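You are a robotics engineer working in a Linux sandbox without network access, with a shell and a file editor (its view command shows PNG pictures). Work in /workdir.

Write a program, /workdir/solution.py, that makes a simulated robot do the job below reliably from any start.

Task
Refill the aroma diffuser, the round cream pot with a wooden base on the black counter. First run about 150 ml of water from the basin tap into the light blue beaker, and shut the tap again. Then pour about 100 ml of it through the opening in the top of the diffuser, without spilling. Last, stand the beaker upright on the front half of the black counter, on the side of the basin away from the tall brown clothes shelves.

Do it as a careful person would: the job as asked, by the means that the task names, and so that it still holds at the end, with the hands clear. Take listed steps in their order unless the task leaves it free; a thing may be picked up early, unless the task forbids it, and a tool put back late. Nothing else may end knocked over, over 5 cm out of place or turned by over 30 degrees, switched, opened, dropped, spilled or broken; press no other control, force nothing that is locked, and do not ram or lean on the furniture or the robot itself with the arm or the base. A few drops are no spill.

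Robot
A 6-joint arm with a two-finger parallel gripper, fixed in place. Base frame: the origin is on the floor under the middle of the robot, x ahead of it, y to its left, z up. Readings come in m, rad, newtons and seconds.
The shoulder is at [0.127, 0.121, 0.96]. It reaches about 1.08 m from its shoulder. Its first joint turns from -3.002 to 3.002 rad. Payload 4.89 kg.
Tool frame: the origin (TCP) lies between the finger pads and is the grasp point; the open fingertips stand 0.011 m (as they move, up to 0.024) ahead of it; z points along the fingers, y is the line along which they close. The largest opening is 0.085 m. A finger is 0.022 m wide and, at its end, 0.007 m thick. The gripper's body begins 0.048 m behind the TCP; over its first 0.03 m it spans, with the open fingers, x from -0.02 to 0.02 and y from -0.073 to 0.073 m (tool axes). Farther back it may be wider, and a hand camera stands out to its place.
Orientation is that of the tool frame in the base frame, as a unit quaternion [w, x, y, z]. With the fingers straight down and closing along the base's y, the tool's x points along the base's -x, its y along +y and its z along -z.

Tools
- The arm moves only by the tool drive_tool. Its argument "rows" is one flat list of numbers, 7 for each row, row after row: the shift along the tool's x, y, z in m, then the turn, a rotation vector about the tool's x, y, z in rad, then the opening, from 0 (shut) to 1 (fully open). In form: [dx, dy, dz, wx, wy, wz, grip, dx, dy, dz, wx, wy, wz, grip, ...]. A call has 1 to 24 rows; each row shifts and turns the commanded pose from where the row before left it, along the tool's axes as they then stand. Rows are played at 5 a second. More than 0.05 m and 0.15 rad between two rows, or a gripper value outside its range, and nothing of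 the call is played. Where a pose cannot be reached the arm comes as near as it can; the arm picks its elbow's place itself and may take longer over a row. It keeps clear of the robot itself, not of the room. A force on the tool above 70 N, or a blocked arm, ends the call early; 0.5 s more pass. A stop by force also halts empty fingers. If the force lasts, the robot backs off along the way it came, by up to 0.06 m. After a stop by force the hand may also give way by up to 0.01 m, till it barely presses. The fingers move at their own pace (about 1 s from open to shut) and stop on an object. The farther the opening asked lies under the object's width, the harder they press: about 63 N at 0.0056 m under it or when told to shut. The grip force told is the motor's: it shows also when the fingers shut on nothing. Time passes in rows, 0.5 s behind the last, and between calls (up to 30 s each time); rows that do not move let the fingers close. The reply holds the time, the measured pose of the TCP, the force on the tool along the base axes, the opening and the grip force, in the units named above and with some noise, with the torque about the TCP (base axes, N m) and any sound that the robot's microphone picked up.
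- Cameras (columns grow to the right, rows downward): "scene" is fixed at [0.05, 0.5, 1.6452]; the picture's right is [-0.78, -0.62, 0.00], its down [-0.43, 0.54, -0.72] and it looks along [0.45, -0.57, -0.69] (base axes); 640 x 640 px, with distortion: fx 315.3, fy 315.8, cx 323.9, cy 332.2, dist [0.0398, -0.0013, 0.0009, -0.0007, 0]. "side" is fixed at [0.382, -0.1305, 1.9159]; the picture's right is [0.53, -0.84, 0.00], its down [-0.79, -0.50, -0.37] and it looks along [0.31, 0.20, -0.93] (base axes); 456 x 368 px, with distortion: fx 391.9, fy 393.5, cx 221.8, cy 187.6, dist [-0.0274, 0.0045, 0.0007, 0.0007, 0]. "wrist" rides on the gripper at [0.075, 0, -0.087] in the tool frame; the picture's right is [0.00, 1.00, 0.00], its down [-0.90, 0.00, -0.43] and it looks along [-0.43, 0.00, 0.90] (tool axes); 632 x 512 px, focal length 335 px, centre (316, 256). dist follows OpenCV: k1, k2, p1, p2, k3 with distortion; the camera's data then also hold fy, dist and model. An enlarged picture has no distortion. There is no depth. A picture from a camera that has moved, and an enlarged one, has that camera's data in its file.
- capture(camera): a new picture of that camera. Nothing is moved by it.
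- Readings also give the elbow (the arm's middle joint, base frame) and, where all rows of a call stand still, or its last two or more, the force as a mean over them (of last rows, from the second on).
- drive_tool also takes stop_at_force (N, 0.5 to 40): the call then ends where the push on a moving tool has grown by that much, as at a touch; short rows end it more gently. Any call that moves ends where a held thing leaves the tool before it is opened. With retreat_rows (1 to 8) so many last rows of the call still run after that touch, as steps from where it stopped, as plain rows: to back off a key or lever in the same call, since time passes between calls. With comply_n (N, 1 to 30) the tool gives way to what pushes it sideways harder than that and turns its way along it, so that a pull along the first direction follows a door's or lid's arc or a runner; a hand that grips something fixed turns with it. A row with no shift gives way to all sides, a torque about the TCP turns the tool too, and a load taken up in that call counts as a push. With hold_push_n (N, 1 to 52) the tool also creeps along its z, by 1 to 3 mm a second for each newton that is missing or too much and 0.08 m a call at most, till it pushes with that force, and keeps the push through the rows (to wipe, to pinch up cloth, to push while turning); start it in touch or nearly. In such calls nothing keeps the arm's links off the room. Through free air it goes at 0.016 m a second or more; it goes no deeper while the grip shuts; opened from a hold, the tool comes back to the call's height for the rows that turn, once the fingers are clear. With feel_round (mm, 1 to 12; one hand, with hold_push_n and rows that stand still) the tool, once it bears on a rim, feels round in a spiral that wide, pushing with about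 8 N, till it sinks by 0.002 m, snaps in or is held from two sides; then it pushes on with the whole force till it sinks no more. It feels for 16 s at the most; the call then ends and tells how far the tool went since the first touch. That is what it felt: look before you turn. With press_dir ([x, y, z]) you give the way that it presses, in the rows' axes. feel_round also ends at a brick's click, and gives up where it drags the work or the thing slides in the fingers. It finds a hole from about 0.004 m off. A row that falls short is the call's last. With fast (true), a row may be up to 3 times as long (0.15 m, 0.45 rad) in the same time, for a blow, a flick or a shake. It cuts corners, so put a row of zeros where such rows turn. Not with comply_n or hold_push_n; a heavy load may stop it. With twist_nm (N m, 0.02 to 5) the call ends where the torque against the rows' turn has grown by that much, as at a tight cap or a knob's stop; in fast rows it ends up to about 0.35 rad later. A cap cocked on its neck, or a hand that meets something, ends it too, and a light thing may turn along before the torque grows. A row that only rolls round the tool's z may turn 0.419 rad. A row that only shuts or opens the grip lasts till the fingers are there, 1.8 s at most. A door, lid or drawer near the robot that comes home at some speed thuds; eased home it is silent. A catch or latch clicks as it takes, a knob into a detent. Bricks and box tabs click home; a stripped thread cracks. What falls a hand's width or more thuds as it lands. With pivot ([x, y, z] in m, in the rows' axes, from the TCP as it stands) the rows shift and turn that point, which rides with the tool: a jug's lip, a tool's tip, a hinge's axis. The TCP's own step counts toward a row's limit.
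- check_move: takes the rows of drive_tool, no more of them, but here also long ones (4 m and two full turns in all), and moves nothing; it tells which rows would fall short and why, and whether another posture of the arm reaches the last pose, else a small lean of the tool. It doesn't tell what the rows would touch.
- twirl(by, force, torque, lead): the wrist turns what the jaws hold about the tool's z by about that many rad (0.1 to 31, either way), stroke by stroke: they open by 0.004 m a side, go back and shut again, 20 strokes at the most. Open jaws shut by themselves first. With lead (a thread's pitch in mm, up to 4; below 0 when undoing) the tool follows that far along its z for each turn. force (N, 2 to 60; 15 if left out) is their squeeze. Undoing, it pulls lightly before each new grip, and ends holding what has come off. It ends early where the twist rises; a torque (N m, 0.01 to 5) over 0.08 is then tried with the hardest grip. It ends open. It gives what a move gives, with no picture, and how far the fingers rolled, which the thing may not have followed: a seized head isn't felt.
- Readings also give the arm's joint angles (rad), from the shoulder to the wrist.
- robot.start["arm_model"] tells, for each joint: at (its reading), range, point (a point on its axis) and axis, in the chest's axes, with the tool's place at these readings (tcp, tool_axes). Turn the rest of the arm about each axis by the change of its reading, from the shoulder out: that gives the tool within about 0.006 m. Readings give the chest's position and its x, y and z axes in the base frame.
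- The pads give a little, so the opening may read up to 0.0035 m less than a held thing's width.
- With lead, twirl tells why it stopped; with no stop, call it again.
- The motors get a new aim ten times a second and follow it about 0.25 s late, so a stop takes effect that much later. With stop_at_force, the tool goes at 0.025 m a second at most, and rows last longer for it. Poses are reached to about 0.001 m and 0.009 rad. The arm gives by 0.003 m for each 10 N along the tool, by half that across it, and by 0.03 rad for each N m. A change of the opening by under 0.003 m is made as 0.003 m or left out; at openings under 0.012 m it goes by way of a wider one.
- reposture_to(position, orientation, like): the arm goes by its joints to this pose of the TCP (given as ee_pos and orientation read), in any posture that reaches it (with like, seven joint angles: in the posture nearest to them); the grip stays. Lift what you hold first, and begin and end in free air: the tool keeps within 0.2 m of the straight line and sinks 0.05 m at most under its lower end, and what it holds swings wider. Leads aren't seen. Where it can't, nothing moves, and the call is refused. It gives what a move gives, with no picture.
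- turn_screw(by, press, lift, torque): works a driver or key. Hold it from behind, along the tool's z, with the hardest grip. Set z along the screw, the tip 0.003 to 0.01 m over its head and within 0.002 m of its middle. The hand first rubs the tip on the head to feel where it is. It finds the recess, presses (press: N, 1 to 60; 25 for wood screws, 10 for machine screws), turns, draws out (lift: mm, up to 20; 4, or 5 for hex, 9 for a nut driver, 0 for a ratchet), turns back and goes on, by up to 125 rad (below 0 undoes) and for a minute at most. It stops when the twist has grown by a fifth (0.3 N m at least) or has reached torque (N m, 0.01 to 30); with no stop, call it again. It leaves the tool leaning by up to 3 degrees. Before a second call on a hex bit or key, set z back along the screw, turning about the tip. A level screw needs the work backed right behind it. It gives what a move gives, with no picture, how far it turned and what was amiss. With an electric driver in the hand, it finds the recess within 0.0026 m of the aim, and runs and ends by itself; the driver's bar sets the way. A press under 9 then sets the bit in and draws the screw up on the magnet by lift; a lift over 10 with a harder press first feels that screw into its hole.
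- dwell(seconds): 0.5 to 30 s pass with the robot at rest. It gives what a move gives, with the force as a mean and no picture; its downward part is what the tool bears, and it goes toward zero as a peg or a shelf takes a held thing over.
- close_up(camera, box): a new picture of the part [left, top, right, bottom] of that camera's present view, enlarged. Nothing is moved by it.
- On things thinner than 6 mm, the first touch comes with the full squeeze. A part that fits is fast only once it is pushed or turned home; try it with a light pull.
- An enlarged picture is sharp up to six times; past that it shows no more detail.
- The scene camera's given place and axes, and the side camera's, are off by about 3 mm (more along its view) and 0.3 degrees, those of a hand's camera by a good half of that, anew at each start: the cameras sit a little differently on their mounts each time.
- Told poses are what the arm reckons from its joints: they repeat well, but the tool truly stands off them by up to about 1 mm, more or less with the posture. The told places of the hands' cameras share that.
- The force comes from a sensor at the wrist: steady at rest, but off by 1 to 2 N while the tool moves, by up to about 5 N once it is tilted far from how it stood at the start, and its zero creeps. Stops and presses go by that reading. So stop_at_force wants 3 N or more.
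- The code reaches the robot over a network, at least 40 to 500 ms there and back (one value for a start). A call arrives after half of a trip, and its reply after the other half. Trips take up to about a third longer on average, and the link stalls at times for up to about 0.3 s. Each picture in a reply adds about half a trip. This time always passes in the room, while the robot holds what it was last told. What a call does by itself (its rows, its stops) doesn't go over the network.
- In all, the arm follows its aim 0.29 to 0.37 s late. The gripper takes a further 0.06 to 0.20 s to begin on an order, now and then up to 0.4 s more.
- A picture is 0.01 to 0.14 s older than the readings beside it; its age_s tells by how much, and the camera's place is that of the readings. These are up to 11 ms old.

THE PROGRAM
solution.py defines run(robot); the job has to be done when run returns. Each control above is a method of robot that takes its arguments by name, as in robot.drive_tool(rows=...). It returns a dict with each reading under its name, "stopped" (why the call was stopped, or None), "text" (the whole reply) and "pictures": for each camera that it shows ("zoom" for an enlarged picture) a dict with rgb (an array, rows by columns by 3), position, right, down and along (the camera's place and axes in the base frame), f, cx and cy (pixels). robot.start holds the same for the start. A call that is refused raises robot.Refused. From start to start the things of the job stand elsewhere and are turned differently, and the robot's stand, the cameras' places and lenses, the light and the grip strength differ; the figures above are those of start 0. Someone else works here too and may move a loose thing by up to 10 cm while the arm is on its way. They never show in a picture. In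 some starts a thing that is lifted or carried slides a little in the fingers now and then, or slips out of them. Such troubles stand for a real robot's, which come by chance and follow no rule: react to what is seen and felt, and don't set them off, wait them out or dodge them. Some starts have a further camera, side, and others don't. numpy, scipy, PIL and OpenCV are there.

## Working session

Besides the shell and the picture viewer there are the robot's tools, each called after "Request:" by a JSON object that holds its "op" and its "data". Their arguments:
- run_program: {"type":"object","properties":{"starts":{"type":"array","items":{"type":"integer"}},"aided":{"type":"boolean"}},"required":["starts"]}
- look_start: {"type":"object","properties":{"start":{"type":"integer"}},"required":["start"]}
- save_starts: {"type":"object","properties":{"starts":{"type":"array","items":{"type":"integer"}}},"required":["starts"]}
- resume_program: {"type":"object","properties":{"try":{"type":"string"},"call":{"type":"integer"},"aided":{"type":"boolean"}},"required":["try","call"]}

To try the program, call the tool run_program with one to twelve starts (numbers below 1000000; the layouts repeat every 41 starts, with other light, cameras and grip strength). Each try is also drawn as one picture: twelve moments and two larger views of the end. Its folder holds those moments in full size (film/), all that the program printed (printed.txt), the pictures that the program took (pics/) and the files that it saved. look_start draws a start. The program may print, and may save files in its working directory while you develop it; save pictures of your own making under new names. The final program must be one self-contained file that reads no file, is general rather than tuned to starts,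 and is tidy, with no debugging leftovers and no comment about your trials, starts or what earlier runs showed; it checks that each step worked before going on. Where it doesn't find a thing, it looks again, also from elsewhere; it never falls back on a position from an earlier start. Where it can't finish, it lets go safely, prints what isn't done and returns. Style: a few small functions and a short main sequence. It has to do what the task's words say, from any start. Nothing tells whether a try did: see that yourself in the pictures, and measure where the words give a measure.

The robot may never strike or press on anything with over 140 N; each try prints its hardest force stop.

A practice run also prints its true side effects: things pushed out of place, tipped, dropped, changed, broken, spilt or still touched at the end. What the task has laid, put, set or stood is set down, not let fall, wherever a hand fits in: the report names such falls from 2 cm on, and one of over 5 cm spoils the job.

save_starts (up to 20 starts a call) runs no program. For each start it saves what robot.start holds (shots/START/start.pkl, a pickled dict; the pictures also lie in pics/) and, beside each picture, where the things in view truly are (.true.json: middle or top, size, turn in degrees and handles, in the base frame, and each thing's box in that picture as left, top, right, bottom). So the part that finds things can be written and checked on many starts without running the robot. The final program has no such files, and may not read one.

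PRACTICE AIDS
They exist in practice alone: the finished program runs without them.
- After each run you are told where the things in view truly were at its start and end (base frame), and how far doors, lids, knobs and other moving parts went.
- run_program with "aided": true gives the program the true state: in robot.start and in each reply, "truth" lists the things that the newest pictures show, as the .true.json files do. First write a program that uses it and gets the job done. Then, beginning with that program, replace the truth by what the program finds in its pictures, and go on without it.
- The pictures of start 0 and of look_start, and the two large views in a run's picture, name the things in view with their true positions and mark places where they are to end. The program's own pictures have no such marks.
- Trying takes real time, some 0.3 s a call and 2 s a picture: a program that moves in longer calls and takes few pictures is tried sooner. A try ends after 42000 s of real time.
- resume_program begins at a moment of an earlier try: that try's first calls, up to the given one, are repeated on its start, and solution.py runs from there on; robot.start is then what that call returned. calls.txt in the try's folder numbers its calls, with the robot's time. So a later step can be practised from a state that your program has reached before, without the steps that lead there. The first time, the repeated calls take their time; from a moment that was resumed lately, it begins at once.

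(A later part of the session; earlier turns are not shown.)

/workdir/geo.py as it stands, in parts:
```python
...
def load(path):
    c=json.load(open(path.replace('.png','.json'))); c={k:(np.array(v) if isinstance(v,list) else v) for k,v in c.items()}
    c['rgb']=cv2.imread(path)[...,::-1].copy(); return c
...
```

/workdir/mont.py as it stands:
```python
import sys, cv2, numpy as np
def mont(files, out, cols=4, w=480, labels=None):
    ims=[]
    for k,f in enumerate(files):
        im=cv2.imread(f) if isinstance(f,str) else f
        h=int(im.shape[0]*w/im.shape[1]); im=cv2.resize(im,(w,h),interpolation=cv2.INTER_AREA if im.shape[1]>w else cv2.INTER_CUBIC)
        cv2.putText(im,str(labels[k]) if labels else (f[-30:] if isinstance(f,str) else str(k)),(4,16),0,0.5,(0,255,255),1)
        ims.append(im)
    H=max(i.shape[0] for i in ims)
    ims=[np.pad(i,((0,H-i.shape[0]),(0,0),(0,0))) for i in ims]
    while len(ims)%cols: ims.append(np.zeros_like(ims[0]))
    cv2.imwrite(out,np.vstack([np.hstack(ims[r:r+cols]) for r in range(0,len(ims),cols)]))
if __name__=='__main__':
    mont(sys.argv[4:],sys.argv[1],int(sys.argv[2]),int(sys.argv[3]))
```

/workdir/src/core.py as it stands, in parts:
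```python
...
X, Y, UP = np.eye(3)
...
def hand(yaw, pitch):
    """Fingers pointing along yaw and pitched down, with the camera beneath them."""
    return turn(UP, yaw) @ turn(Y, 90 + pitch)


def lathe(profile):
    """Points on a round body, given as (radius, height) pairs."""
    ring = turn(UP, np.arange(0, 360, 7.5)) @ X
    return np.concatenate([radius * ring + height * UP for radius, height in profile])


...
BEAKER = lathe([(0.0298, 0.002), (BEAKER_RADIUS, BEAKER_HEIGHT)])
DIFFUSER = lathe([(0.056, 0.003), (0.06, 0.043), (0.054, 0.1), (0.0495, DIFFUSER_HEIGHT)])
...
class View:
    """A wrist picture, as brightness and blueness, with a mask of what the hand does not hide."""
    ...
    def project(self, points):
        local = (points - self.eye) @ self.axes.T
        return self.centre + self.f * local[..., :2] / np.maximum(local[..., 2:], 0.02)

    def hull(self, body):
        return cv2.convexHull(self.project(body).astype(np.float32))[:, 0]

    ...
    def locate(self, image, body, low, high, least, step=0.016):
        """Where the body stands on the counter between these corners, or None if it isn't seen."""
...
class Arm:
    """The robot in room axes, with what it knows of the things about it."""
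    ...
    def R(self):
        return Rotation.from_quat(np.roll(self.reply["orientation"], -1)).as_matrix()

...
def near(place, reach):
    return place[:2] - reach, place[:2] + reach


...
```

```bash
cd /workdir && cat > src/debug.py <<'E'


# ======== development harness ========
import json, sys
_S = {"n": 0, "truth": {}, "arm": None, "log": []}
def _caller():
    f = sys._getframe(2); names = []
    while f and len(names) < 4:
        if f.f_code.co_name not in ("drive", "look", "<genexpr>", "<listcomp>", "wrapped"): names.append(f.f_code.co_name)
        f = f.f_back
    return "<".join(names[:3])
class _Proxy:
    def __init__(s, r): s.r, s.start = r, r.start; s.note(r.start)
    def note(s, rep):
        if "truth" in rep: _S["truth"] = {t["name"]: t for t in rep["truth"]}
    def capture(s, **k):
        rep = s.r.capture(**k); _S["n"] += 1; s.note(rep); a = _S["arm"]
        _S["log"].append(dict(n=_S["n"], who=_caller(), origin=list(a.origin), truth=_S["truth"], p=list(a.p), R=a.R.tolist(), held=a.held and [float(a.held[0]), list(a.held[1])]))
        json.dump(_S["log"], open("log.json", "w"))
        return rep
    def dwell(s, **k):
        rep = s.r.dwell(**k); _S["n"] += 1; return rep
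    def drive_tool(s, **k):
        rep = s.r.drive_tool(**k); _S["n"] += 1; a = _S["arm"]
        print(f'#{_S["n"]} {_caller()} rows {len(k["rows"])//7} p {np.round(rep["ee_pos"]-a.origin,4)} F {rep["ft_force"]} w {rep["grip_width"]} {rep["gripper_force"]} t {rep["clock"]}', rep["stopped"] or "", [l for l in rep["text"].split("\n") if "sound" in l or "heard" in l] or "")
        return rep
_init = Arm.__init__
def _init2(s, r): _init(s, r); _S["arm"] = s
Arm.__init__ = _init2
_locate = View.locate
def _locate2(s, image, body, *a, **k):
    out = _locate(s, image, body, *a, **k); o = _S["arm"].origin
    name = "water beaker" if body is BEAKER else "aroma diffuser" if body is DIFFUSER else "black basin top"
    t = _S["truth"].get(name); err = None
    if t and out is not None:
        err = np.round(1000 * ((out + o)[:2] - (np.array(t["centre"][:2]) if "centre" in t else np.array(t["top"][:2]) + [0.118, -0.435])), 1)
    print(f'  SEE #{_S["n"]} {sys._getframe(1).f_code.co_name} {name[6:]} {None if out is None else np.round(out[:2],4)} q {s.quality:.2f} err {err}')
    return out
View.locate = _locate2
def _wrap(name, after):
    f = globals()[name]
    def wrapped(arm, *a, **k):
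        out = f(arm, *a, **k); print(f'  {name.upper()} #{_S["n"]}', after(arm, a, out)); return out
    globals()[name] = wrapped
def _held(arm, a, view):
    t = _S["truth"].get("water beaker"); up = arm.R @ (UP @ hand(0, arm.held[0])); mid = arm.p + arm.origin + arm.R @ arm.held[1] + 0.055 * up
    return f'pitch {arm.held[0]:.1f} foot {np.round(hand(0, arm.held[0]) @ arm.held[1] * 1000, 1)} q {view.quality:.2f} tilt {np.degrees(np.arccos(min(up[2], 1))):.1f}', t and (np.round(1000 * (mid - t["centre"]), 1), t["tilt"])
_wrap("check_hold", _held)
_wrap("measure_water", lambda arm, a, out: round(out, 1))
_wrap("set_tap", lambda arm, a, out: (a, round(arm.lever, 2), _S["truth"].get("basin tap lever")))
_wrap("catch_water", lambda arm, a, out: [np.round(v, 1) for v in arm.fill_log])
_wrap("pour", lambda arm, a, out: (a, np.round(arm.pour_log, 1), round(arm.held[0], 1)))
_wrap("free_spot", lambda arm, a, out: (np.round(out, 3), len(arm.clutter)))
_run = run
def run(robot):
    _run(_Proxy(robot))
E
cat src/core.py src/debug.py > solution.py
```

```text
(no output)
```

Request:
{"op": "run_program", "data": {"starts": [2,1,11], "aided": true}}

```text
start 2: the program ran to its end; ended at 164 s after 90 calls; force stops 0; side effects: none; picture: runs/012_start2/film.png
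truly, at the start (base frame, m): water beaker middle [0.569, 0.224, 0.955], turned 56.0 degrees; aroma diffuser middle [0.75, 0.147, 0.96], turned 76.0 degrees; black basin top top [0.61, 0.21, 0.9], turned -90.0 degrees; crumpled trousers middle [0.222, -0.538, 1.09], turned 180.0 degrees; crumpled t-shirt middle [0.195, -0.539, 1.465], turned 180.0 degrees
truly, at the end (base frame, m): water beaker middle [0.573, 0.182, 0.955], turned 54.0 degrees; aroma diffuser middle [0.75, 0.147, 0.96], turned 76.0 degrees; black basin top top [0.61, 0.21, 0.9], turned -90.0 degrees; aftershave bottle middle [0.83, 0.076, 1.454], turned -110.0 degrees; travel shampoo bottle middle [0.85, 0.113, 1.431], turned -90.0 degrees; toothpaste tube middle [0.87, 0.15, 1.462], turned -80.0 degrees; micellar water bottle middle [0.84, -0.004, 1.514], turned -115.0 degrees; plaster box middle [0.818, -0.076, 1.457], turned -112.0 degrees; shower hose middle [0.698, 0.526, 1.217]; tissue packet middle [0.803, -0.163, 1.397], turned -89.0 degrees; aroma diffuser cord middle [0.713, 0.22, 0.915]; mouthwash bottle middle [0.905, 0.055, 1.05], turned -115.0 degrees
truly, parts that move: basin tap lever turns from 0 (shut) to 26 (open) degrees: -0 at the start, -0 to 4.9 on the way, 0 at the end; bin flap turns from 0 (shut) to 80 (open) degrees: 74 at the start, 74 to 74 on the way, 74 at the end; second pink conditioner bottle cap turns from 0 (shut) to 150 (open) degrees: -0 at the start, -0 to -0 on the way, -0 at the end
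1 ('pitch 37.0 foot [  0.5   0.  -85.9] q 0.82 tilt 1.5', (array([-0.1,  0.6, -0.4]), 4))
  SEE #71 sight_diffuser diffuser [0.0225 0.374 ] q 0.38 err [1.1 4.1]
#72 move<travel<pour rows 7 p [0.0122 0.3441 1.1284] F [-1.3, -1.2, -2.8] w 0.0688 51.7 t 130.7  
  CHECK_HOLD #73 ('pitch 36.0 foot [  1.7   0.  -85.7] q 0.88 tilt 0.8', (array([ 0.4,  0.3, -0.3]), 2))
  SEE #73 sight_diffuser diffuser [0.0215 0.369 ] q 0.45 err [ 0.1 -0.9]
#74 move<pour<refill rows 11 p [0.0095 0.3364 1.0915] F [-0.8, -1.0, -3.0] w 0.0688 51.5 t 134.7  
#75 move<pour<refill rows 17 p [0.0105 0.3368 1.0917] F [-0.7, -1.3, -2.7] w 0.0688 62.7 t 139.1  
#76 move<pour<refill rows 6 p [0.0115 0.3433 1.1136] F [-0.5, -0.8, -2.8] w 0.0688 62.5 t 141.2  
#77 move<pour<refill rows 1 p [0.0118 0.3431 1.1286] F [-0.4, -0.9, -3.2] w 0.0688 63.3 t 142.4  
  CHECK_HOLD #78 ('pitch 34.5 foot [  3.5   0.  -85.8] q 0.85 tilt 1.8', (array([ 0.7,  1.4, -0.3]), 1))
  POUR #78 ((np.float64(96.34280729034708),), array([ 75. , -15. ,  67.6]), np.float64(34.5))
  FREE_SPOT #78 (array([-0.155,  0.405,  0.9  ]), 206)
#79 move<travel<put_down rows 11 p [-0.1584  0.4046  1.1362] F [-2.6, -1.3, -1.2] w 0.0688 62.8 t 146.5  
#80 move<put_down<refill rows 7 p [-0.1585  0.4054  1.0152] F [-3.2, -1.2, -1.2] w 0.0688 62.4 t 148.9  
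  CHECK_HOLD #81 ('pitch 35.2 foot [  1.5   0.  -86. ] q 0.75 tilt 0.7', (array([0. , 0.4, 0.3]), 0))
#82 move<put_down<refill rows 2 p [-0.1577  0.4048  1.0015] F [-3.2, -0.8, -1.0] w 0.0688 63.0 t 151.0  
#83 move<put_down<refill rows 8 p [-0.1565  0.405   0.9862] F [-2.5, -1.3, 0.6] w 0.0688 62.7 t 153.2 stopped in row 7: the force on the tool changed by as much as was asked; the commanded pose now lies on the row's line, as far along as the tool got 
#84 grip<put_down<refill rows 1 p [-0.1564  0.405   0.9864] F [-2.0, -1.1, 0.8] w 0.0847 0.2 t 154.7  
#85 move<put_down<refill rows 6 p [-0.2295  0.4051  1.0674] F [-2.3, -0.8, -0.5] w 0.0847 0.1 t 156.9  
  SEE #86 put_down beaker [-0.156  0.406] q 0.93 err [-0.4  1.1]
#87 move<travel<measure_water rows 8 p [-0.1682  0.4063  1.1007] F [-0.8, -1.1, 0.1] w 0.0847 0.1 t 160.0  
  SEE #88 measure_water beaker [-0.156   0.4058] q 0.84 err [-0.4  0.9]
  MEASURE_WATER #88 128.5
#89 move<travel<survey rows 8 p [-0.1506  0.3902  1.3094] F [-0.2, 0.3, -0.5] w 0.0847 0.0 t 163.3  
  SEE #90 survey beaker [-0.1573  0.4063] q 0.87 err [-1.7  1.4]
  SEE #90 survey diffuser [0.02   0.3715] q 0.85 err [-1.4  1.6]
Done: drew 196 ml and poured 68 ml.

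start 1: the program crashed; ended at 152 s after 102 calls; force stops 0; side effects: none; picture: runs/012_start1/film.png
truly, at the start (base frame, m): water beaker middle [0.527, 0.347, 0.955], turned -121.0 degrees; aroma diffuser middle [0.679, 0.3, 0.96], turned -116.0 degrees; black basin top top [0.56, 0.21, 0.9], turned -90.0 degrees; tissue packet middle [0.753, -0.163, 1.397], turned -89.0 degrees; plaster box middle [0.768, -0.076, 1.457], turned -112.0 degrees
truly, at the end (base frame, m): water beaker middle [0.523, 0.202, 0.955], turned 159.0 degrees; aroma diffuser middle [0.679, 0.3, 0.96], turned -116.0 degrees; black basin top top [0.56, 0.21, 0.9], turned -90.0 degrees; aroma diffuser mist button middle [0.636, 0.352, 0.924], slid to -0.0 (shut 0.0, open 0.003); aroma diffuser cord middle [0.779, 0.312, 0.925]; aroma diffuser plug middle [0.83, 0.25, 0.921], turned -90.0 degrees; fabric box middle [0.525, 0.2, 0.692], turned -90.0 degrees; mouthwash bottle middle [0.855, 0.055, 1.05], turned -115.0 degrees; hair mousse can middle [0.5, 0.141, 0.631], turned -95.0 degrees
truly, parts that move: basin tap lever turns from 0 (shut) to 26 (open) degrees: -0 at the start, -0 to 5.3 on the way, 0 at the end; aroma diffuser mist button slides from 0 (shut) to 3 (open) mm: -0 at the start, -0 to -0 on the way, -0 at the end; bin flap turns from 0 (shut) to 80 (open) degrees: 74 at the start, 74 to 74 on the way, 74 at the end; second pink conditioner bottle cap turns from 0 (shut) to 150 (open) degrees: -0 at the start, -0 to -0 on the way, -0 at the end
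.7  
  SEE #84 pick_up beaker [-0.1488  0.4278] q 0.55 err [3.7 2. ]
#85 grip<pick_up<refill rows 1 p [-0.1563  0.4268  0.9865] F [-1.0, -0.4, -0.1] w 0.0853 0.0 t 127.8  
#86 move<pick_up<refill rows 6 p [-0.2298  0.4273  1.0675] F [-0.4, -0.6, -0.8] w 0.0853 0.1 t 129.7  
#87 move<travel<survey rows 9 p [-0.1494  0.3898  1.3097] F [-0.7, 0.2, -0.3] w 0.0853 0.1 t 132.3  
  SEE #88 survey beaker [-0.158   0.4255] q 0.91 err [-5.6 -0.2]
  SEE #88 survey diffuser [-0.001   0.5208] q 0.72 err [-4.6 -3. ]
#89 move<travel<pick_up rows 9 p [-0.2324  0.4258  1.0674] F [-0.8, -0.7, -0.4] w 0.0853 0.1 t 135.6  
  SEE #90 pick_up beaker [-0.1565  0.427 ] q 0.74 err [-4.1  1.3]
#91 move<pick_up<refill rows 7 p [-0.1564  0.4267  0.9862] F [-1.1, -0.6, 0.1] w 0.0853 0.0 t 138.0  
  SEE #92 pick_up beaker [-0.1485  0.4278] q 0.55 err [3.9 2. ]
#93 grip<pick_up<refill rows 1 p [-0.1565  0.4266  0.9861] F [-1.1, -0.4, 0.1] w 0.0853 0.0 t 139.1  
#94 move<pick_up<refill rows 6 p [-0.2307  0.4274  1.0676] F [-0.7, -0.4, -0.9] w 0.0853 0.1 t 140.9  
#95 move<travel<survey rows 9 p [-0.1503  0.3897  1.3105] F [-0.8, 0.7, -0.5] w 0.0853 0.1 t 143.4  
  SEE #96 survey beaker [-0.1583  0.4255] q 0.91 err [-5.8 -0.2]
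  SEE #96 survey diffuser [-0.0015  0.5208] q 0.72 err [-5.1 -3. ]
#97 move<travel<pick_up rows 9 p [-0.232   0.4259  1.0674] F [-0.5, -0.3, -0.6] w 0.0853 0.2 t 146.5  
  SEE #98 pick_up beaker [-0.1565  0.4273] q 0.71 err [-4.1  1.5]
#99 move<pick_up<refill rows 7 p [-0.1559  0.4275  0.9857] F [-1.3, -0.4, -0.5] w 0.0853 0.1 t 148.9  
  SEE #100 pick_up beaker [-0.149   0.4278] q 0.60 err [3.4 2. ]
#101 grip<pick_up<refill rows 1 p [-0.1562  0.4276  0.9857] F [-1.2, -0.6, -0.4] w 0.0853 0.0 t 149.9  
#102 move<pick_up<refill rows 6 p [-0.23    0.4271  1.0678] F [-0.6, -1.0, -0.1] w 0.0853 0.0 t 151.8  
Traceback (most recent call last):
  File "solution.py", line 653, in run
    _run(_Proxy(robot))
    ~~~~^^^^^^^^^^^^^^^
  File "solution.py", line 595, in run
    poured = refill(arm, water)
  File "solution.py", line 584, in refill
    pick_up(arm, pouring_pitch(arm))
    ~~~~~~~^^^^^^^^^^^^^^^^^^^^^^^^^
  File "solution.py", line 405, in pick_up
    raise Trouble("the beaker could not be grasped")
<run_path>.Trouble: the beaker could not be grasped

start 11: the program ran to its end; ended at 150 s after 91 calls; force stops 0; side effects: none; picture: runs/012_start11/film.png
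truly, at the start (base frame, m): water beaker middle [0.751, 0.287, 0.955], turned 73.0 degrees; aroma diffuser middle [0.532, 0.361, 0.96], turned -97.0 degrees; black basin top top [0.61, 0.26, 0.9], turned -90.0 degrees
truly, at the end (base frame, m): water beaker middle [0.52, 0.236, 0.955], turned 114.0 degrees; aroma diffuser middle [0.532, 0.361, 0.96], turned -97.0 degrees; black basin top top [0.61, 0.26, 0.9], turned -90.0 degrees; travel shampoo bottle middle [0.85, 0.163, 1.431], turned -90.0 degrees; aftershave bottle middle [0.83, 0.126, 1.454], turned -110.0 degrees; hair wax pot middle [0.87, 0.31, 1.408], turned -90.0 degrees; toothpaste tube middle [0.87, 0.2, 1.462], turned -80.0 degrees; pot lid middle [0.87, 0.31, 1.428], turned -90.0 degrees; micellar water bottle middle [0.84, 0.046, 1.514], turned -115.0 degrees; plaster box middle [0.818, -0.026, 1.457], turned -112.0 degrees; tissue packet middle [0.803, -0.113, 1.397], turned -89.0 degrees; aroma diffuser mist button middle [0.475, 0.396, 0.924], slid to -0.0 (shut 0.0, open 0.003); shower lever middle [0.78, 0.606, 1.354], turned to -0.0 degrees (shut 0.0, open 28.0); aroma diffuser cord middle [0.722, 0.364, 0.914]; mouthwash bottle middle [0.905, 0.105, 1.05], turned -115.0 degrees
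truly, parts that move: basin tap lever turns from 0 (shut) to 26 (open) degrees: -0 at the start, -0 to 4.9 on the way, 0 at the end; aroma diffuser mist button slides from 0 (shut) to 3 (open) mm: -0 at the start, -0 to -0 on the way, -0 at the end; shower lever turns from 0 (shut) to 28 (open) degrees: -0 at the start, -0 to -0 on the way, -0 at the end; bin flap turns from 0 (shut) to 80 (open) degrees: 74 at the start, 74 to 74 on the way, 74 at the end; second pink conditioner bottle cap turns from 0 (shut) to 150 (open) degrees: -0 at the start, -0 to -0 on the way, -0 at the end
ch 36.5 foot [  0.3   0.  -85.1] q 0.70 tilt 1.4', (array([-0.7, -0. ,  0.3]), 3))
  SEE #72 sight_diffuser diffuser [-0.197   0.5325] q 0.56 err [ 0.9 -1.4]
#73 move<travel<pour rows 7 p [-0.2237  0.536   1.1287] F [-0.5, 0.4, -1.8] w 0.0692 49.4 t 120.5  
  CHECK_HOLD #74 ('pitch 36.8 foot [  0.6   0.  -85.4] q 0.79 tilt 0.1', (array([-0.1,  0.3,  0.3]), 1))
  SEE #74 sight_diffuser diffuser [-0.1982  0.5325] q 0.47 err [-0.4 -1.4]
#75 move<pour<refill rows 11 p [-0.2317  0.535   1.0903] F [-0.4, 0.7, -1.6] w 0.0692 49.3 t 123.9  
#76 move<pour<refill rows 18 p [-0.2313  0.5351  1.0904] F [0.2, 0.2, -1.3] w 0.0692 49.4 t 128.3  
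#77 move<pour<refill rows 6 p [-0.2238  0.5353  1.113 ] F [-1.1, 0.5, -0.7] w 0.0692 48.7 t 130.3  
#78 move<pour<refill rows 1 p [-0.2238  0.5348  1.1281] F [-0.6, 0.8, -0.8] w 0.0692 49.0 t 131.3  
  CHECK_HOLD #79 ('pitch 36.8 foot [  0.6   0.  -85.4] q 0.74 tilt 0.2', (array([-0.3,  0.1,  0.7]), 1))
  POUR #79 ((np.float64(76.32094983723886),), array([ 0. , 15. , 70.8]), np.float64(36.8))
  FREE_SPOT #79 (array([-0.215,  0.405,  0.9  ]), 192)
#80 move<travel<put_down rows 8 p [-0.2163  0.4053  1.1364] F [-1.0, 0.7, -1.0] w 0.0692 48.8 t 134.3  
#81 move<put_down<refill rows 7 p [-0.2156  0.4044  1.0143] F [-1.3, 1.3, -1.1] w 0.0692 48.5 t 136.5  
  CHECK_HOLD #82 ('pitch 35.8 foot [ -4.7   0.  -80.6] q 0.55 tilt 1.3', (array([-4.8, -3.8,  4.8]), 2))
#83 move<put_down<refill rows 2 p [-0.2111  0.408   0.9958] F [-0.5, 1.2, -1.5] w 0.0692 48.2 t 138.3  
#84 move<put_down<refill rows 8 p [-0.2115  0.4079  0.986 ] F [-0.9, 1.1, 0.6] w 0.0692 48.8 t 139.9 stopped in row 5: the force on the tool changed by as much as was asked; the commanded pose now lies on the row's line, as far along as the tool got 
#85 grip<put_down<refill rows 1 p [-0.2115  0.4079  0.986 ] F [-1.3, 1.1, -0.3] w 0.0851 0.1 t 141.3  
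#86 move<put_down<refill rows 6 p [-0.2711  0.3585  1.0682] F [-0.9, 0.8, -0.3] w 0.0851 0.1 t 143.3  
  SEE #87 put_down beaker [-0.2107  0.4078] q 0.92 err [-0.9 -1.1]
#88 move<travel<measure_water rows 9 p [-0.2227  0.4073  1.0998] F [-0.3, 0.8, 0.1] w 0.0851 0.0 t 146.3  
  SEE #89 measure_water beaker [-0.2105  0.4092] q 0.83 err [-0.6  0.4]
  MEASURE_WATER #89 108.3
#90 move<travel<survey rows 8 p [-0.1491  0.3903  1.3106] F [-0.3, 0.5, 0.6] w 0.0851 0.1 t 149.3  
  SEE #91 survey beaker [-0.208  0.407] q 0.83 err [ 1.9 -1.9]
  SEE #91 survey diffuser [-0.196   0.5352] q 0.65 err [1.9 1.4]
Done: drew 176 ml and poured 68 ml.
```

```bash
cd /workdir && ls runs | tail -4 && cut -c1-210 runs/012_start2/printed.txt | head -105
```

```text
011_start2
012_start1
012_start11
012_start2
#1 move<find_basin<run rows 2 p [ 0.3996 -0.1003  1.3298] F [0.1, -0.2, -0.1] w 0.0851 0.1 t 1.3  
  SEE #2 find_basin basin top [ 0.7288 -0.2234] q 0.97 err [0.8 1.6]
#3 move<travel<find_basin rows 8 p [-0.13    0.013   1.3288] F [-0.3, -0.1, -0.1] w 0.0851 0.1 t 4.4  
  SEE #4 find_basin basin top [-0.0002  0.0005] q 0.90 err [0.6 2.1]
#5 move<travel<survey rows 13 p [-0.1504  0.39    1.3125] F [0.2, -0.7, 0.0] w 0.0851 0.0 t 8.5  
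  SEE #6 survey beaker [-0.1603  0.4462] q 0.89 err [-0.7 -0.6]
  SEE #6 survey diffuser [0.0205 0.3713] q 0.87 err [-0.9  1.4]
  FREE_SPOT #6 (array([-0.215,  0.425,  0.9  ]), 284)
#7 move<travel<set_tap rows 16 p [0.0268 0.0141 1.1077] F [-1.9, -0.1, 0.0] w 0.0426 0.1 t 13.8  
#8 move<set_tap<draw_water rows 1 p [0.0433 0.0128 1.0845] F [-1.9, -1.1, -0.4] w 0.0426 0.2 t 15.0  
#10 move<set_tap<draw_water rows 4 p [0.0824 0.0132 1.0265] F [-1.6, -0.2, -0.4] w 0.0426 0.0 t 17.2  
#11 grip<set_tap<draw_water rows 1 p [0.0824 0.0107 1.0265] F [-1.3, -6.3, 1.2] w 0.0137 63.7 t 19.1  
#12 move<set_tap<draw_water rows 4 p [0.0858 0.0108 1.0347] F [-0.9, -8.2, -1.7] w 0.0137 63.8 t 20.9  
#13 grip<set_tap<draw_water rows 1 p [0.0858 0.0107 1.0348] F [-1.3, -1.0, -0.5] w 0.0429 0.0 t 23.1  
#14 move<set_tap<draw_water rows 4 p [0.0433 0.0154 1.0852] F [-2.1, -0.6, -0.4] w 0.0429 0.1 t 24.8  
#16 move<set_tap<draw_water rows 1 p [0.0259 0.0134 1.1088] F [-1.8, -0.4, 0.3] w 0.0429 0.1 t 26.4  
  SET_TAP #16 ((5.0,), np.float64(4.8), {'name': 'basin tap lever', 'centre': [0.882, -0.212, 1.006], 'handles': [[0.822, -0.212, 1.032]], 'moves': 'turns', 'axis': [0.0, 1.0, 0.0], 'pivot': [0.909, -0.212, 0.9
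#17 grip<pick_up<draw_water rows 1 p [0.0259 0.0132 1.1089] F [-1.6, -0.6, -0.3] w 0.0851 0.1 t 28.1  
#18 move<travel<pick_up rows 17 p [-0.214   0.4456  1.0909] F [-1.7, -1.2, 0.0] w 0.0851 0.0 t 32.5  
  SEE #19 pick_up beaker [-0.1608  0.4478] q 0.95 err [-1.2  0.9]
#20 move<pick_up<draw_water rows 7 p [-0.1607  0.4474  0.9856] F [-2.4, -0.7, 0.5] w 0.0851 0.0 t 35.3  
  SEE #21 pick_up beaker [-0.1595  0.4478] q 0.94 err [0.1 0.9]
#22 grip<pick_up<draw_water rows 1 p [-0.1609  0.4474  0.9858] F [-2.5, -0.3, 1.6] w 0.0699 57.8 t 37.6  
#23 move<pick_up<draw_water rows 8 p [-0.1608  0.4475  1.1358] F [-1.8, 0.2, -1.5] w 0.0699 57.6 t 40.1  
  CHECK_HOLD #24 ('pitch 56.5 foot [  0.8   0.  -86. ] q 0.73 tilt 1.5', (array([-0.6, -0.3, -0.2]), 0))
#25 move<travel<catch_water rows 16 p [-0.0681  0.0131  1.055 ] F [-2.5, -0.4, 0.1] w 0.0699 57.5 t 45.0  
#26 move<catch_water<draw_water rows 6 p [-0.0269  0.0124  0.9038] F [-1.6, -0.5, -0.9] w 0.0699 57.2 t 47.2  
  CHECK_HOLD #27 ('pitch 56.5 foot [  0.9   0.  -85.7] q 0.63 tilt 0.2', (array([ 0.6, -0.6,  0.1]), 2))
#28 move<catch_water<draw_water rows 5 p [0.0437 0.0129 0.9031] F [-1.5, -0.7, -0.8] w 0.0699 57.7 t 49.9  
#38 move<catch_water<draw_water rows 12 p [-0.0673  0.0129  1.0535] F [-1.8, -0.7, -2.8] w 0.0699 60.7 t 69.5  
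  CATCH_WATER #38 [np.float64(8.7), array([ 1.7,  3.5,  5.2,  7. ,  8.7, 10.5, 12.3, 14.1]), array([ 75.4,  86.6, 101.9, 115.2, 134.6, 148.8, 166.2, 180.4]), np.float64(2.1)]
#39 move<travel<put_down rows 15 p [-0.216   0.4256  1.1344] F [-2.1, -1.4, -2.1] w 0.0699 61.0 t 73.5  
#40 move<put_down<draw_water rows 6 p [-0.2156  0.4256  1.0162] F [-2.3, -1.5, -2.2] w 0.0699 60.3 t 75.8  
  CHECK_HOLD #41 ('pitch 54.2 foot [  3.2   0.  -85. ] q 0.78 tilt 2.1', (array([ 1.1, -0.3,  0.1]), 1))
#42 move<put_down<draw_water rows 2 p [-0.2184  0.4242  0.9998] F [-2.0, -1.0, -1.8] w 0.0699 61.4 t 77.8  
#43 move<put_down<draw_water rows 8 p [-0.2179  0.425   0.9859] F [-1.4, -1.6, -2.0] w 0.0699 61.3 t 79.8 stopped in row 6: the force on the tool changed by as much as was asked; the commanded pose now lies on 
#44 grip<put_down<draw_water rows 1 p [-0.2179  0.425   0.986 ] F [-1.3, -1.2, 0.1] w 0.0847 0.1 t 81.4  
#45 move<put_down<draw_water rows 6 p [-0.2673  0.4251  1.0897] F [-2.5, -0.8, -1.0] w 0.0847 0.1 t 83.5  
  SEE #46 put_down beaker [-0.217  0.426] q 0.94 err [-0.4  1.1]
#47 move<travel<set_tap rows 17 p [0.0247 0.0118 1.1088] F [-1.9, -1.2, 0.4] w 0.0426 0.1 t 88.4  
#48 move<set_tap<draw_water rows 2 p [0.0424 0.0135 1.0842] F [-2.6, -1.1, 0.0] w 0.0426 0.1 t 89.8  
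#50 move<set_tap<draw_water rows 4 p [0.0864 0.0124 1.0348] F [-1.9, -0.8, 0.6] w 0.0426 0.0 t 92.0  
#51 grip<set_tap<draw_water rows 1 p [0.0864 0.0108 1.0346] F [-0.7, -5.9, 1.0] w 0.0137 63.8 t 93.9  
#52 move<set_tap<draw_water rows 4 p [0.0827 0.0109 1.0263] F [2.9, -5.8, 3.8] w 0.0137 63.8 t 95.7  
#53 grip<set_tap<draw_water rows 1 p [0.0827 0.0108 1.0263] F [-1.5, -0.8, 0.6] w 0.0429 0.1 t 97.8  
#54 move<set_tap<draw_water rows 4 p [0.0418 0.0144 1.0832] F [-1.9, -0.7, -0.2] w 0.0429 0.0 t 99.6  
#56 move<set_tap<draw_water rows 2 p [0.0257 0.0133 1.1093] F [-2.0, -0.7, -0.2] w 0.0429 0.0 t 101.4  
  SET_TAP #56 ((0,), 0.0, {'name': 'basin tap lever', 'centre': [0.881, -0.212, 1.004], 'handles': [[0.819, -0.212, 1.024]], 'moves': 'turns', 'axis': [0.0, 1.0, 0.0], 'pivot': [0.909, -0.212, 0.988], 'now': 0.
#57 grip<draw_water<run rows 1 p [0.0259 0.0133 1.1088] F [-1.7, -0.8, -0.2] w 0.0851 0.0 t 103.4  
#58 move<travel<measure_water rows 17 p [-0.2309  0.426   1.0986] F [0.4, -0.8, 0.3] w 0.0851 0.2 t 107.7  
  SEE #59 measure_water beaker [-0.2172  0.4255] q 0.84 err [-0.7  0.6]
  MEASURE_WATER #59 196.3
#60 move<travel<survey rows 8 p [-0.1492  0.3901  1.3091] F [-0.1, -0.6, -0.1] w 0.0851 0.1 t 111.1  
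  SEE #61 survey beaker [-0.2145  0.4235] q 0.87 err [ 2.1 -1.4]
  SEE #61 survey diffuser [0.0198 0.3707] q 0.87 err [-1.7  0.9]
#62 grip<pick_up<refill rows 1 p [-0.1492  0.3902  1.3091] F [-0.3, -0.2, -0.4] w 0.0851 0.0 t 113.4  
#63 move<travel<pick_up rows 10 p [-0.2887  0.4224  1.0682] F [-2.4, -1.1, -0.2] w 0.0851 0.1 t 116.4  
  SEE #64 pick_up beaker [-0.2173  0.426 ] q 0.94 err [-0.7  1.1]
#65 move<pick_up<refill rows 7 p [-0.2172  0.4262  0.986 ] F [-2.9, -1.1, -0.5] w 0.0851 0.0 t 119.3  
  SEE #66 pick_up beaker [-0.2165  0.4263] q 0.82 err [0.1 1.4]
#67 grip<pick_up<refill rows 1 p [-0.2172  0.4263  0.986 ] F [-2.4, -0.4, -0.1] w 0.0688 51.2 t 121.5  
#68 move<pick_up<refill rows 8 p [-0.216   0.4263  1.1361] F [-3.1, -1.2, -2.8] w 0.0688 51.4 t 124.0  
  CHECK_HOLD #69 ('pitch 38.2 foot [ -4.    0.  -83.7] q 0.66 tilt 3.3', (array([-3.8, -0.6,  2.3]), 0))
#70 move<travel<pour rows 8 p [-0.1786  0.3098  1.1695] F [0.2, -0.6, -3.0] w 0.0688 51.0 t 127.3  
  CHECK_HOLD #71 ('pitch 37.0 foot [  0.5   0.  -85.9] q 0.82 tilt 1.5', (array([-0.1,  0.6, -0.4]), 4))
  SEE #71 sight_diffuser diffuser [0.0225 0.374 ] q 0.38 err [1.1 4.1]
#72 move<travel<pour rows 7 p [0.0122 0.3441 1.1284] F [-1.3, -1.2, -2.8] w 0.0688 51.7 t 130.7  
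  CHECK_HOLD #73 ('pitch 36.0 foot [  1.7   0.  -85.7] q 0.88 tilt 0.8', (array([ 0.4,  0.3, -0.3]), 2))
  SEE #73 sight_diffuser diffuser [0.0215 0.369 ] q 0.45 err [ 0.1 -0.9]
#74 move<pour<refill rows 11 p [0.0095 0.3364 1.0915] F [-0.8, -1.0, -3.0] w 0.0688 51.5 t 134.7  
#75 move<pour<refill rows 17 p [0.0105 0.3368 1.0917] F [-0.7, -1.3, -2.7] w 0.0688 62.7 t 139.1  
#76 move<pour<refill rows 6 p [0.0115 0.3433 1.1136] F [-0.5, -0.8, -2.8] w 0.0688 62.5 t 141.2  
#77 move<pour<refill rows 1 p [0.0118 0.3431 1.1286] F [-0.4, -0.9, -3.2] w 0.0688 63.3 t 142.4  
  CHECK_HOLD #78 ('pitch 34.5 foot [  3.5   0.  -85.8] q 0.85 tilt 1.8', (array([ 0.7,  1.4, -0.3]), 1))
  POUR #78 ((np.float64(96.34280729034708),), array([ 75. , -15. ,  67.6]), np.float64(34.5))
  FREE_SPOT #78 (array([-0.155,  0.405,  0.9  ]), 206)
#79 move<travel<put_down rows 11 p [-0.1584  0.4046  1.1362] F [-2.6, -1.3, -1.2] w 0.0688 62.8 t 146.5  
#80 move<put_down<refill rows 7 p [-0.1585  0.4054  1.0152] F [-3.2, -1.2, -1.2] w 0.0688 62.4 t 148.9  
  CHECK_HOLD #81 ('pitch 35.2 foot [  1.5   0.  -86. ] q 0.75 tilt 0.7', (array([0. , 0.4, 0.3]), 0))
#82 move<put_down<refill rows 2 p [-0.1577  0.4048  1.0015] F [-3.2, -0.8, -1.0] w 0.0688 63.0 t 151.0  
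#83 move<put_down<refill rows 8 p [-0.1565  0.405   0.9862] F [-2.5, -1.3, 0.6] w 0.0688 62.7 t 153.2 stopped in row 7: the force on the tool changed by as much as was asked; the commanded pose now lies on the 
#84 grip<put_down<refill rows 1 p [-0.1564  0.405   0.9864] F [-2.0, -1.1, 0.8] w 0.0847 0.2 t 154.7  
#85 move<put_down<refill rows 6 p [-0.2295  0.4051  1.0674] F [-2.3, -0.8, -0.5] w 0.0847 0.1 t 156.9  
  SEE #86 put_down beaker [-0.156  0.406] q 0.93 err [-0.4  1.1]
#87 move<travel<measure_water rows 8 p [-0.1682  0.4063  1.1007] F [-0.8, -1.1, 0.1] w 0.0847 0.1 t 160.0  
  SEE #88 measure_water beaker [-0.156   0.4058] q 0.84 err [-0.4  0.9]
  MEASURE_WATER #88 128.5
#89 move<travel<survey rows 8 p [-0.1506  0.3902  1.3094] F [-0.2, 0.3, -0.5] w 0.0847 0.0 t 163.3  
  SEE #90 survey beaker [-0.1573  0.4063] q 0.87 err [-1.7  1.4]
  SEE #90 survey diffuser [0.02   0.3715] q 0.85 err [-1.4  1.6]
Done: drew 196 ml and poured 68 ml.
```

```bash
cd /workdir && for s in 1 11; do echo == $s; grep -v '^#' runs/012_start$s/printed.txt | cut -c1-250 | head -42; done; ls runs/012_start2 runs/012_start2/pics | head -70 | tr '\n' ' '
```

```text
== 1
  SEE #2 find_basin basin top [ 0.6747 -0.2252] q 0.94 err [-3.3 -0.2]
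  SEE #4 find_basin basin top [0.0008 0.0015] q 0.83 err [-2.6  1.3]
  SEE #6 survey beaker [-0.151  0.57 ] q 0.92 err [-2.6 -0.7]
  SEE #6 survey diffuser [-0.001   0.5212] q 0.68 err [-4.6 -2.5]
  FREE_SPOT #6 (array([-0.155,  0.425,  0.9  ]), 43)
  SET_TAP #17 ((5.0,), np.float64(5.41), {'name': 'basin tap lever', 'centre': [0.832, -0.212, 1.007], 'handles': [[0.773, -0.212, 1.032]], 'moves': 'turns', 'axis': [0.0, 1.0, 0.0], 'pivot': [0.859, -0.212, 0.988], 'now': 5.3, 'shut_open': [0.0, 26.
  SEE #20 pick_up beaker [-0.1503  0.5692] q 0.88 err [-1.8 -1.5]
  SEE #22 pick_up beaker [-0.1503  0.5695] q 0.64 err [-1.8 -1.2]
  CHECK_HOLD #25 ('pitch 51.2 foot [  6.9   0.  -87. ] q 0.60 tilt 3.7', (array([ 0.8,  1.9, -1.9]), 0))
  CHECK_HOLD #28 ('pitch 55.2 foot [  1.9   0.  -88.3] q 0.62 tilt 3.9', (array([-0.5, -0.1, -1.7]), 3))
  CATCH_WATER #40 [np.float64(9.4), array([ 1.6,  3.1,  4.7,  6.3,  7.9,  9.5, 11. , 12.6, 14.2]), array([ 90.7, 105. , 117.2, 133.5, 145.8, 162.1, 176.4, 192.7, 210. ]), np.float64(0.8)]
  CHECK_HOLD #43 ('pitch 58.0 foot [ -2.1   0.  -88.8] q 0.68 tilt 2.6', (array([-2.6, -0. , -3.1]), 1))
  SEE #48 put_down beaker [-0.1567  0.4268] q 0.88 err [-4.3  1. ]
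  SET_TAP #58 ((0,), 0.0, {'name': 'basin tap lever', 'centre': [0.831, -0.212, 1.004], 'handles': [[0.769, -0.212, 1.024]], 'moves': 'turns', 'axis': [0.0, 1.0, 0.0], 'pivot': [0.859, -0.212, 0.988], 'now': 0.0, 'shut_open': [0.0, 26.0]})
  SEE #61 measure_water beaker [-0.1578  0.4263] q 0.85 err [-5.3  0.5]
  MEASURE_WATER #61 197.9
  SEE #63 survey beaker [-0.158   0.4252] q 0.91 err [-5.6 -0.5]
  SEE #63 survey diffuser [-0.001  0.521] q 0.72 err [-4.6 -2.7]
  SEE #66 pick_up beaker [-0.1565  0.427 ] q 0.75 err [-4.1  1.3]
  SEE #68 pick_up beaker [-0.149   0.4278] q 0.53 err [3.4 2. ]
  SEE #72 survey beaker [-0.158   0.4258] q 0.91 err [-5.6  0. ]
  SEE #72 survey diffuser [-0.0015  0.5215] q 0.71 err [-5.1 -2.2]
  SEE #74 pick_up beaker [-0.1565  0.4273] q 0.74 err [-4.1  1.5]
  SEE #76 pick_up beaker [-0.165   0.4233] q 0.46 err [-12.6  -2.5]
  SEE #80 survey beaker [-0.1578  0.4253] q 0.91 err [-5.3 -0.5]
  SEE #80 survey diffuser [-0.001  0.521] q 0.72 err [-4.6 -2.7]
  SEE #82 pick_up beaker [-0.1565  0.427 ] q 0.76 err [-4.1  1.3]
  SEE #84 pick_up beaker [-0.1488  0.4278] q 0.55 err [3.7 2. ]
  SEE #88 survey beaker [-0.158   0.4255] q 0.91 err [-5.6 -0.2]
  SEE #88 survey diffuser [-0.001   0.5208] q 0.72 err [-4.6 -3. ]
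  SEE #90 pick_up beaker [-0.1565  0.427 ] q 0.74 err [-4.1  1.3]
  SEE #92 pick_up beaker [-0.1485  0.4278] q 0.55 err [3.9 2. ]
  SEE #96 survey beaker [-0.1583  0.4255] q 0.91 err [-5.8 -0.2]
  SEE #96 survey diffuser [-0.0015  0.5208] q 0.72 err [-5.1 -3. ]
  SEE #98 pick_up beaker [-0.1565  0.4273] q 0.71 err [-4.1  1.5]
  SEE #100 pick_up beaker [-0.149   0.4278] q 0.60 err [3.4 2. ]
Traceback (most recent call last):
  File "solution.py", line 653, in run
== 11
  SEE #2 find_basin basin top [ 0.7316 -0.1741] q 0.98 err [3.6 0.9]
  SEE #4 find_basin basin top [-0.0017  0.0013] q 0.92 err [1.9 2.1]
  SEE #6 survey beaker [0.0235 0.46  ] q 0.94 err [2.4 0.1]
  SEE #6 survey diffuser [-0.1962  0.536 ] q 0.65 err [1.6 2.1]
  FREE_SPOT #6 (array([-0.135,  0.425,  0.9  ]), 123)
  SET_TAP #17 ((5.0,), np.float64(4.77), {'name': 'basin tap lever', 'centre': [0.882, -0.162, 1.006], 'handles': [[0.822, -0.162, 1.032]], 'moves': 'turns', 'axis': [0.0, 1.0, 0.0], 'pivot': [0.909, -0.162, 0.988], 'now': 4.9, 'shut_open': [0.0, 26.
  SEE #20 pick_up beaker [0.0205 0.459 ] q 0.93 err [-0.6 -0.9]
  SEE #22 pick_up beaker [0.0208 0.459 ] q 0.71 err [-0.4 -0.9]
  CHECK_HOLD #25 ('pitch 55.5 foot [  0.9   0.  -84.2] q 0.92 tilt 0.4', (array([-1. , -0.3,  1.2]), 0))
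  CHECK_HOLD #28 ('pitch 53.0 foot [  5.1   0.  -84.5] q 0.70 tilt 2.4', (array([1.5, 0.1, 0.8]), 0))
  CATCH_WATER #39 [np.float64(9.5), array([ 1.6,  3.2,  4.9,  6.5,  8.1,  9.7, 11.4, 13. ]), array([ 10.2,  25.5,  36.7,  54. ,  68.3,  83.6, 103. , 118.2]), np.float64(1.8)]
  CHECK_HOLD #42 ('pitch 56.0 foot [ -0.    0.  -84.9] q 0.85 tilt 3.1', (array([-0.7, -2.5,  0.4]), 3))
  SEE #47 put_down beaker [-0.1345  0.4248] q 0.90 err [ 0.4 -2.1]
  SET_TAP #57 ((0,), 0.0, {'name': 'basin tap lever', 'centre': [0.881, -0.162, 1.004], 'handles': [[0.819, -0.162, 1.024]], 'moves': 'turns', 'axis': [0.0, 1.0, 0.0], 'pivot': [0.909, -0.162, 0.988], 'now': 0.0, 'shut_open': [0.0, 26.0]})
  SEE #60 measure_water beaker [-0.1355  0.4265] q 0.84 err [-0.6 -0.4]
  MEASURE_WATER #60 176.3
  SEE #62 survey beaker [-0.1358  0.426 ] q 0.89 err [-0.9 -0.9]
  SEE #62 survey diffuser [-0.196   0.5355] q 0.66 err [1.9 1.6]
  SEE #65 pick_up beaker [-0.1345  0.4248] q 0.93 err [ 0.4 -2.1]
  SEE #67 pick_up beaker [-0.1342  0.4245] q 0.87 err [ 0.6 -2.4]
  CHECK_HOLD #70 ('pitch 38.0 foot [ -1.5   0.  -85.4] q 0.55 tilt 3.1', (array([-1.1, -2.2, -0.4]), 0))
  CHECK_HOLD #72 ('pitch 36.5 foot [  0.3   0.  -85.1] q 0.70 tilt 1.4', (array([-0.7, -0. ,  0.3]), 3))
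  SEE #72 sight_diffuser diffuser [-0.197   0.5325] q 0.56 err [ 0.9 -1.4]
  CHECK_HOLD #74 ('pitch 36.8 foot [  0.6   0.  -85.4] q 0.79 tilt 0.1', (array([-0.1,  0.3,  0.3]), 1))
  SEE #74 sight_diffuser diffuser [-0.1982  0.5325] q 0.47 err [-0.4 -1.4]
  CHECK_HOLD #79 ('pitch 36.8 foot [  0.6   0.  -85.4] q 0.74 tilt 0.2', (array([-0.3,  0.1,  0.7]), 1))
  POUR #79 ((np.float64(76.32094983723886),), array([ 0. , 15. , 70.8]), np.float64(36.8))
  FREE_SPOT #79 (array([-0.215,  0.405,  0.9  ]), 192)
  CHECK_HOLD #82 ('pitch 35.8 foot [ -4.7   0.  -80.6] q 0.55 tilt 1.3', (array([-4.8, -3.8,  4.8]), 2))
  SEE #87 put_down beaker [-0.2107  0.4078] q 0.92 err [-0.9 -1.1]
  SEE #89 measure_water beaker [-0.2105  0.4092] q 0.83 err [-0.6  0.4]
  MEASURE_WATER #89 108.3
  SEE #91 survey beaker [-0.208  0.407] q 0.83 err [ 1.9 -1.9]
  SEE #91 survey diffuser [-0.196   0.5352] q 0.65 err [1.9 1.4]
Done: drew 176 ml and poured 68 ml.
runs/012_start2: calls.txt film film.png log.json pics printed.txt solution.py  runs/012_start2/pics: 000_scene.json 000_scene.png 000_side.json 000_side.png 000_wrist.json 000_wrist.png 002_wrist.json 002_wrist.png 004_wrist.json 004_wrist.png 007_wrist.json 007_wrist.png 011_wrist.json 011_wrist.png 019_wrist.json 019_wrist.png 024_wrist.json 024_wrist.png 026_wrist.json 026_wrist.png 030_wrist.json 030_wrist.png 034_wrist.json 034_wrist.png 053_wrist.json 053_wrist.png 059_wrist.json 059_wrist.png 063_wrist.json 063_wrist.png 071_wrist.json 071_wrist.png 076_wrist.json 076_wrist.png 078_wrist.json 078_wrist.png 082_wrist.json 082_wrist.png 084_wrist.json 084_wrist.png 088_wrist.json 088_wrist.png 091_wrist.json 091_wrist.png 093_wrist.json 093_wrist.png 100_wrist.json 100_wrist.png 103_wrist.json 103_wrist.png 109_wrist.json 109_wrist.png 112_wrist.json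 112_wrist.png 114_wrist.json 114_wrist.png 
```

```bash
cd /workdir && cat > rl.py <<'E'
"""Load the logged wrist views of a run."""
import sys,glob,json; sys.path.insert(0,'src')
import numpy as np,cv2, core as C
from geo import load
from mont import mont
def views(run,who=None):
    log=json.load(open(f'runs/{run}/log.json')); files=sorted(glob.glob(f'runs/{run}/pics/*_wrist.png'))[1:]
    for e,f in zip(log,files):
        if who and not any(e['who'].startswith(w) for w in who.split('|')): continue
        pic=load(f); e['o']=np.array(e['origin']); v=C.View(pic,e['o']); v.rgb=pic['rgb']; e['file']=f; e['p']=np.array(e['p']); e['R']=np.array(e['R']); e['run']=run
        yield e,v
def draw(v,bodies,box=None,k=2,gamma=0.7):
    box=box or (0,0,632,512); box=[int(b) for b in box]
    pad=200; src=np.pad(v.rgb,((pad,pad),(pad,pad),(0,0)))
    im=cv2.resize(src[box[1]+pad:box[3]+pad,box[0]+pad:box[2]+pad,::-1],None,fx=k,fy=k,interpolation=cv2.INTER_CUBIC); im=(255*(im/255.)**gamma).astype(np.uint8)
    for j,b in enumerate(bodies):
        h=v.hull(b); h=np.vstack([h,h[:1]]); run=np.r_[0,np.cumsum(np.linalg.norm(np.diff(h,axis=0),axis=1))]
        for s in np.linspace(0,run[-1],50):
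            u=[np.interp(s,run,c) for c in h.T]; cv2.circle(im,(int((u[0]+.5-box[0])*k),int((u[1]+.5-box[1])*k)),1,[(0,0,255),(0,255,0),(0,255,255),(255,0,255)][j%4],-1)
    return im
def tpos(e,name):
    t=e['truth'].get(name); return None if t is None else np.array([*t['centre'][:2],0.9])-e['o']
E
python3 - <<'E'
from rl import *
ims=[];lab=[]
for run in ('012_start2','012_start11','012_start1'):
    for e,v in views(run,'measure_water'):
        B=v.locate(v.blue,C.BEAKER,*C.near(tpos(e,'water beaker'),0),0.3); c=v.project(B+[0,0,.09])
        disc=lambda h:C.lathe([(np.interp(h,*C.BEAKER_INSIDE),h)])+B
        ims.append(draw(v,[C.BEAKER+B,disc(0.058),disc(0.073)] if len(ims)%2==0 else [C.BEAKER+B,disc(0.04),disc(0.052)],(c[0]-90,c[1]-90,c[0]+90,c[1]+90),3.5)); lab.append(run+str(e['n']))
mont(ims,'view/a.png',3,630,lab)
ims=[];lab=[]
for run in ('012_start2','012_start11','012_start1'):
    for e,v in views(run,'check_hold|pick_up'):
        if (run[9:],e['n']) in [('2',21),('2',24),('2',27),('2',41),('2',66),('2',69),('2',71),('2',73),('11',70),('11',82),('1',25),('1',68)]:
            ims.append(draw(v,[],k=1)); lab.append(run+' '+str(e['n']))
mont(ims,'view/b.png',4,480,lab)
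E
```

```text
(no output)
```

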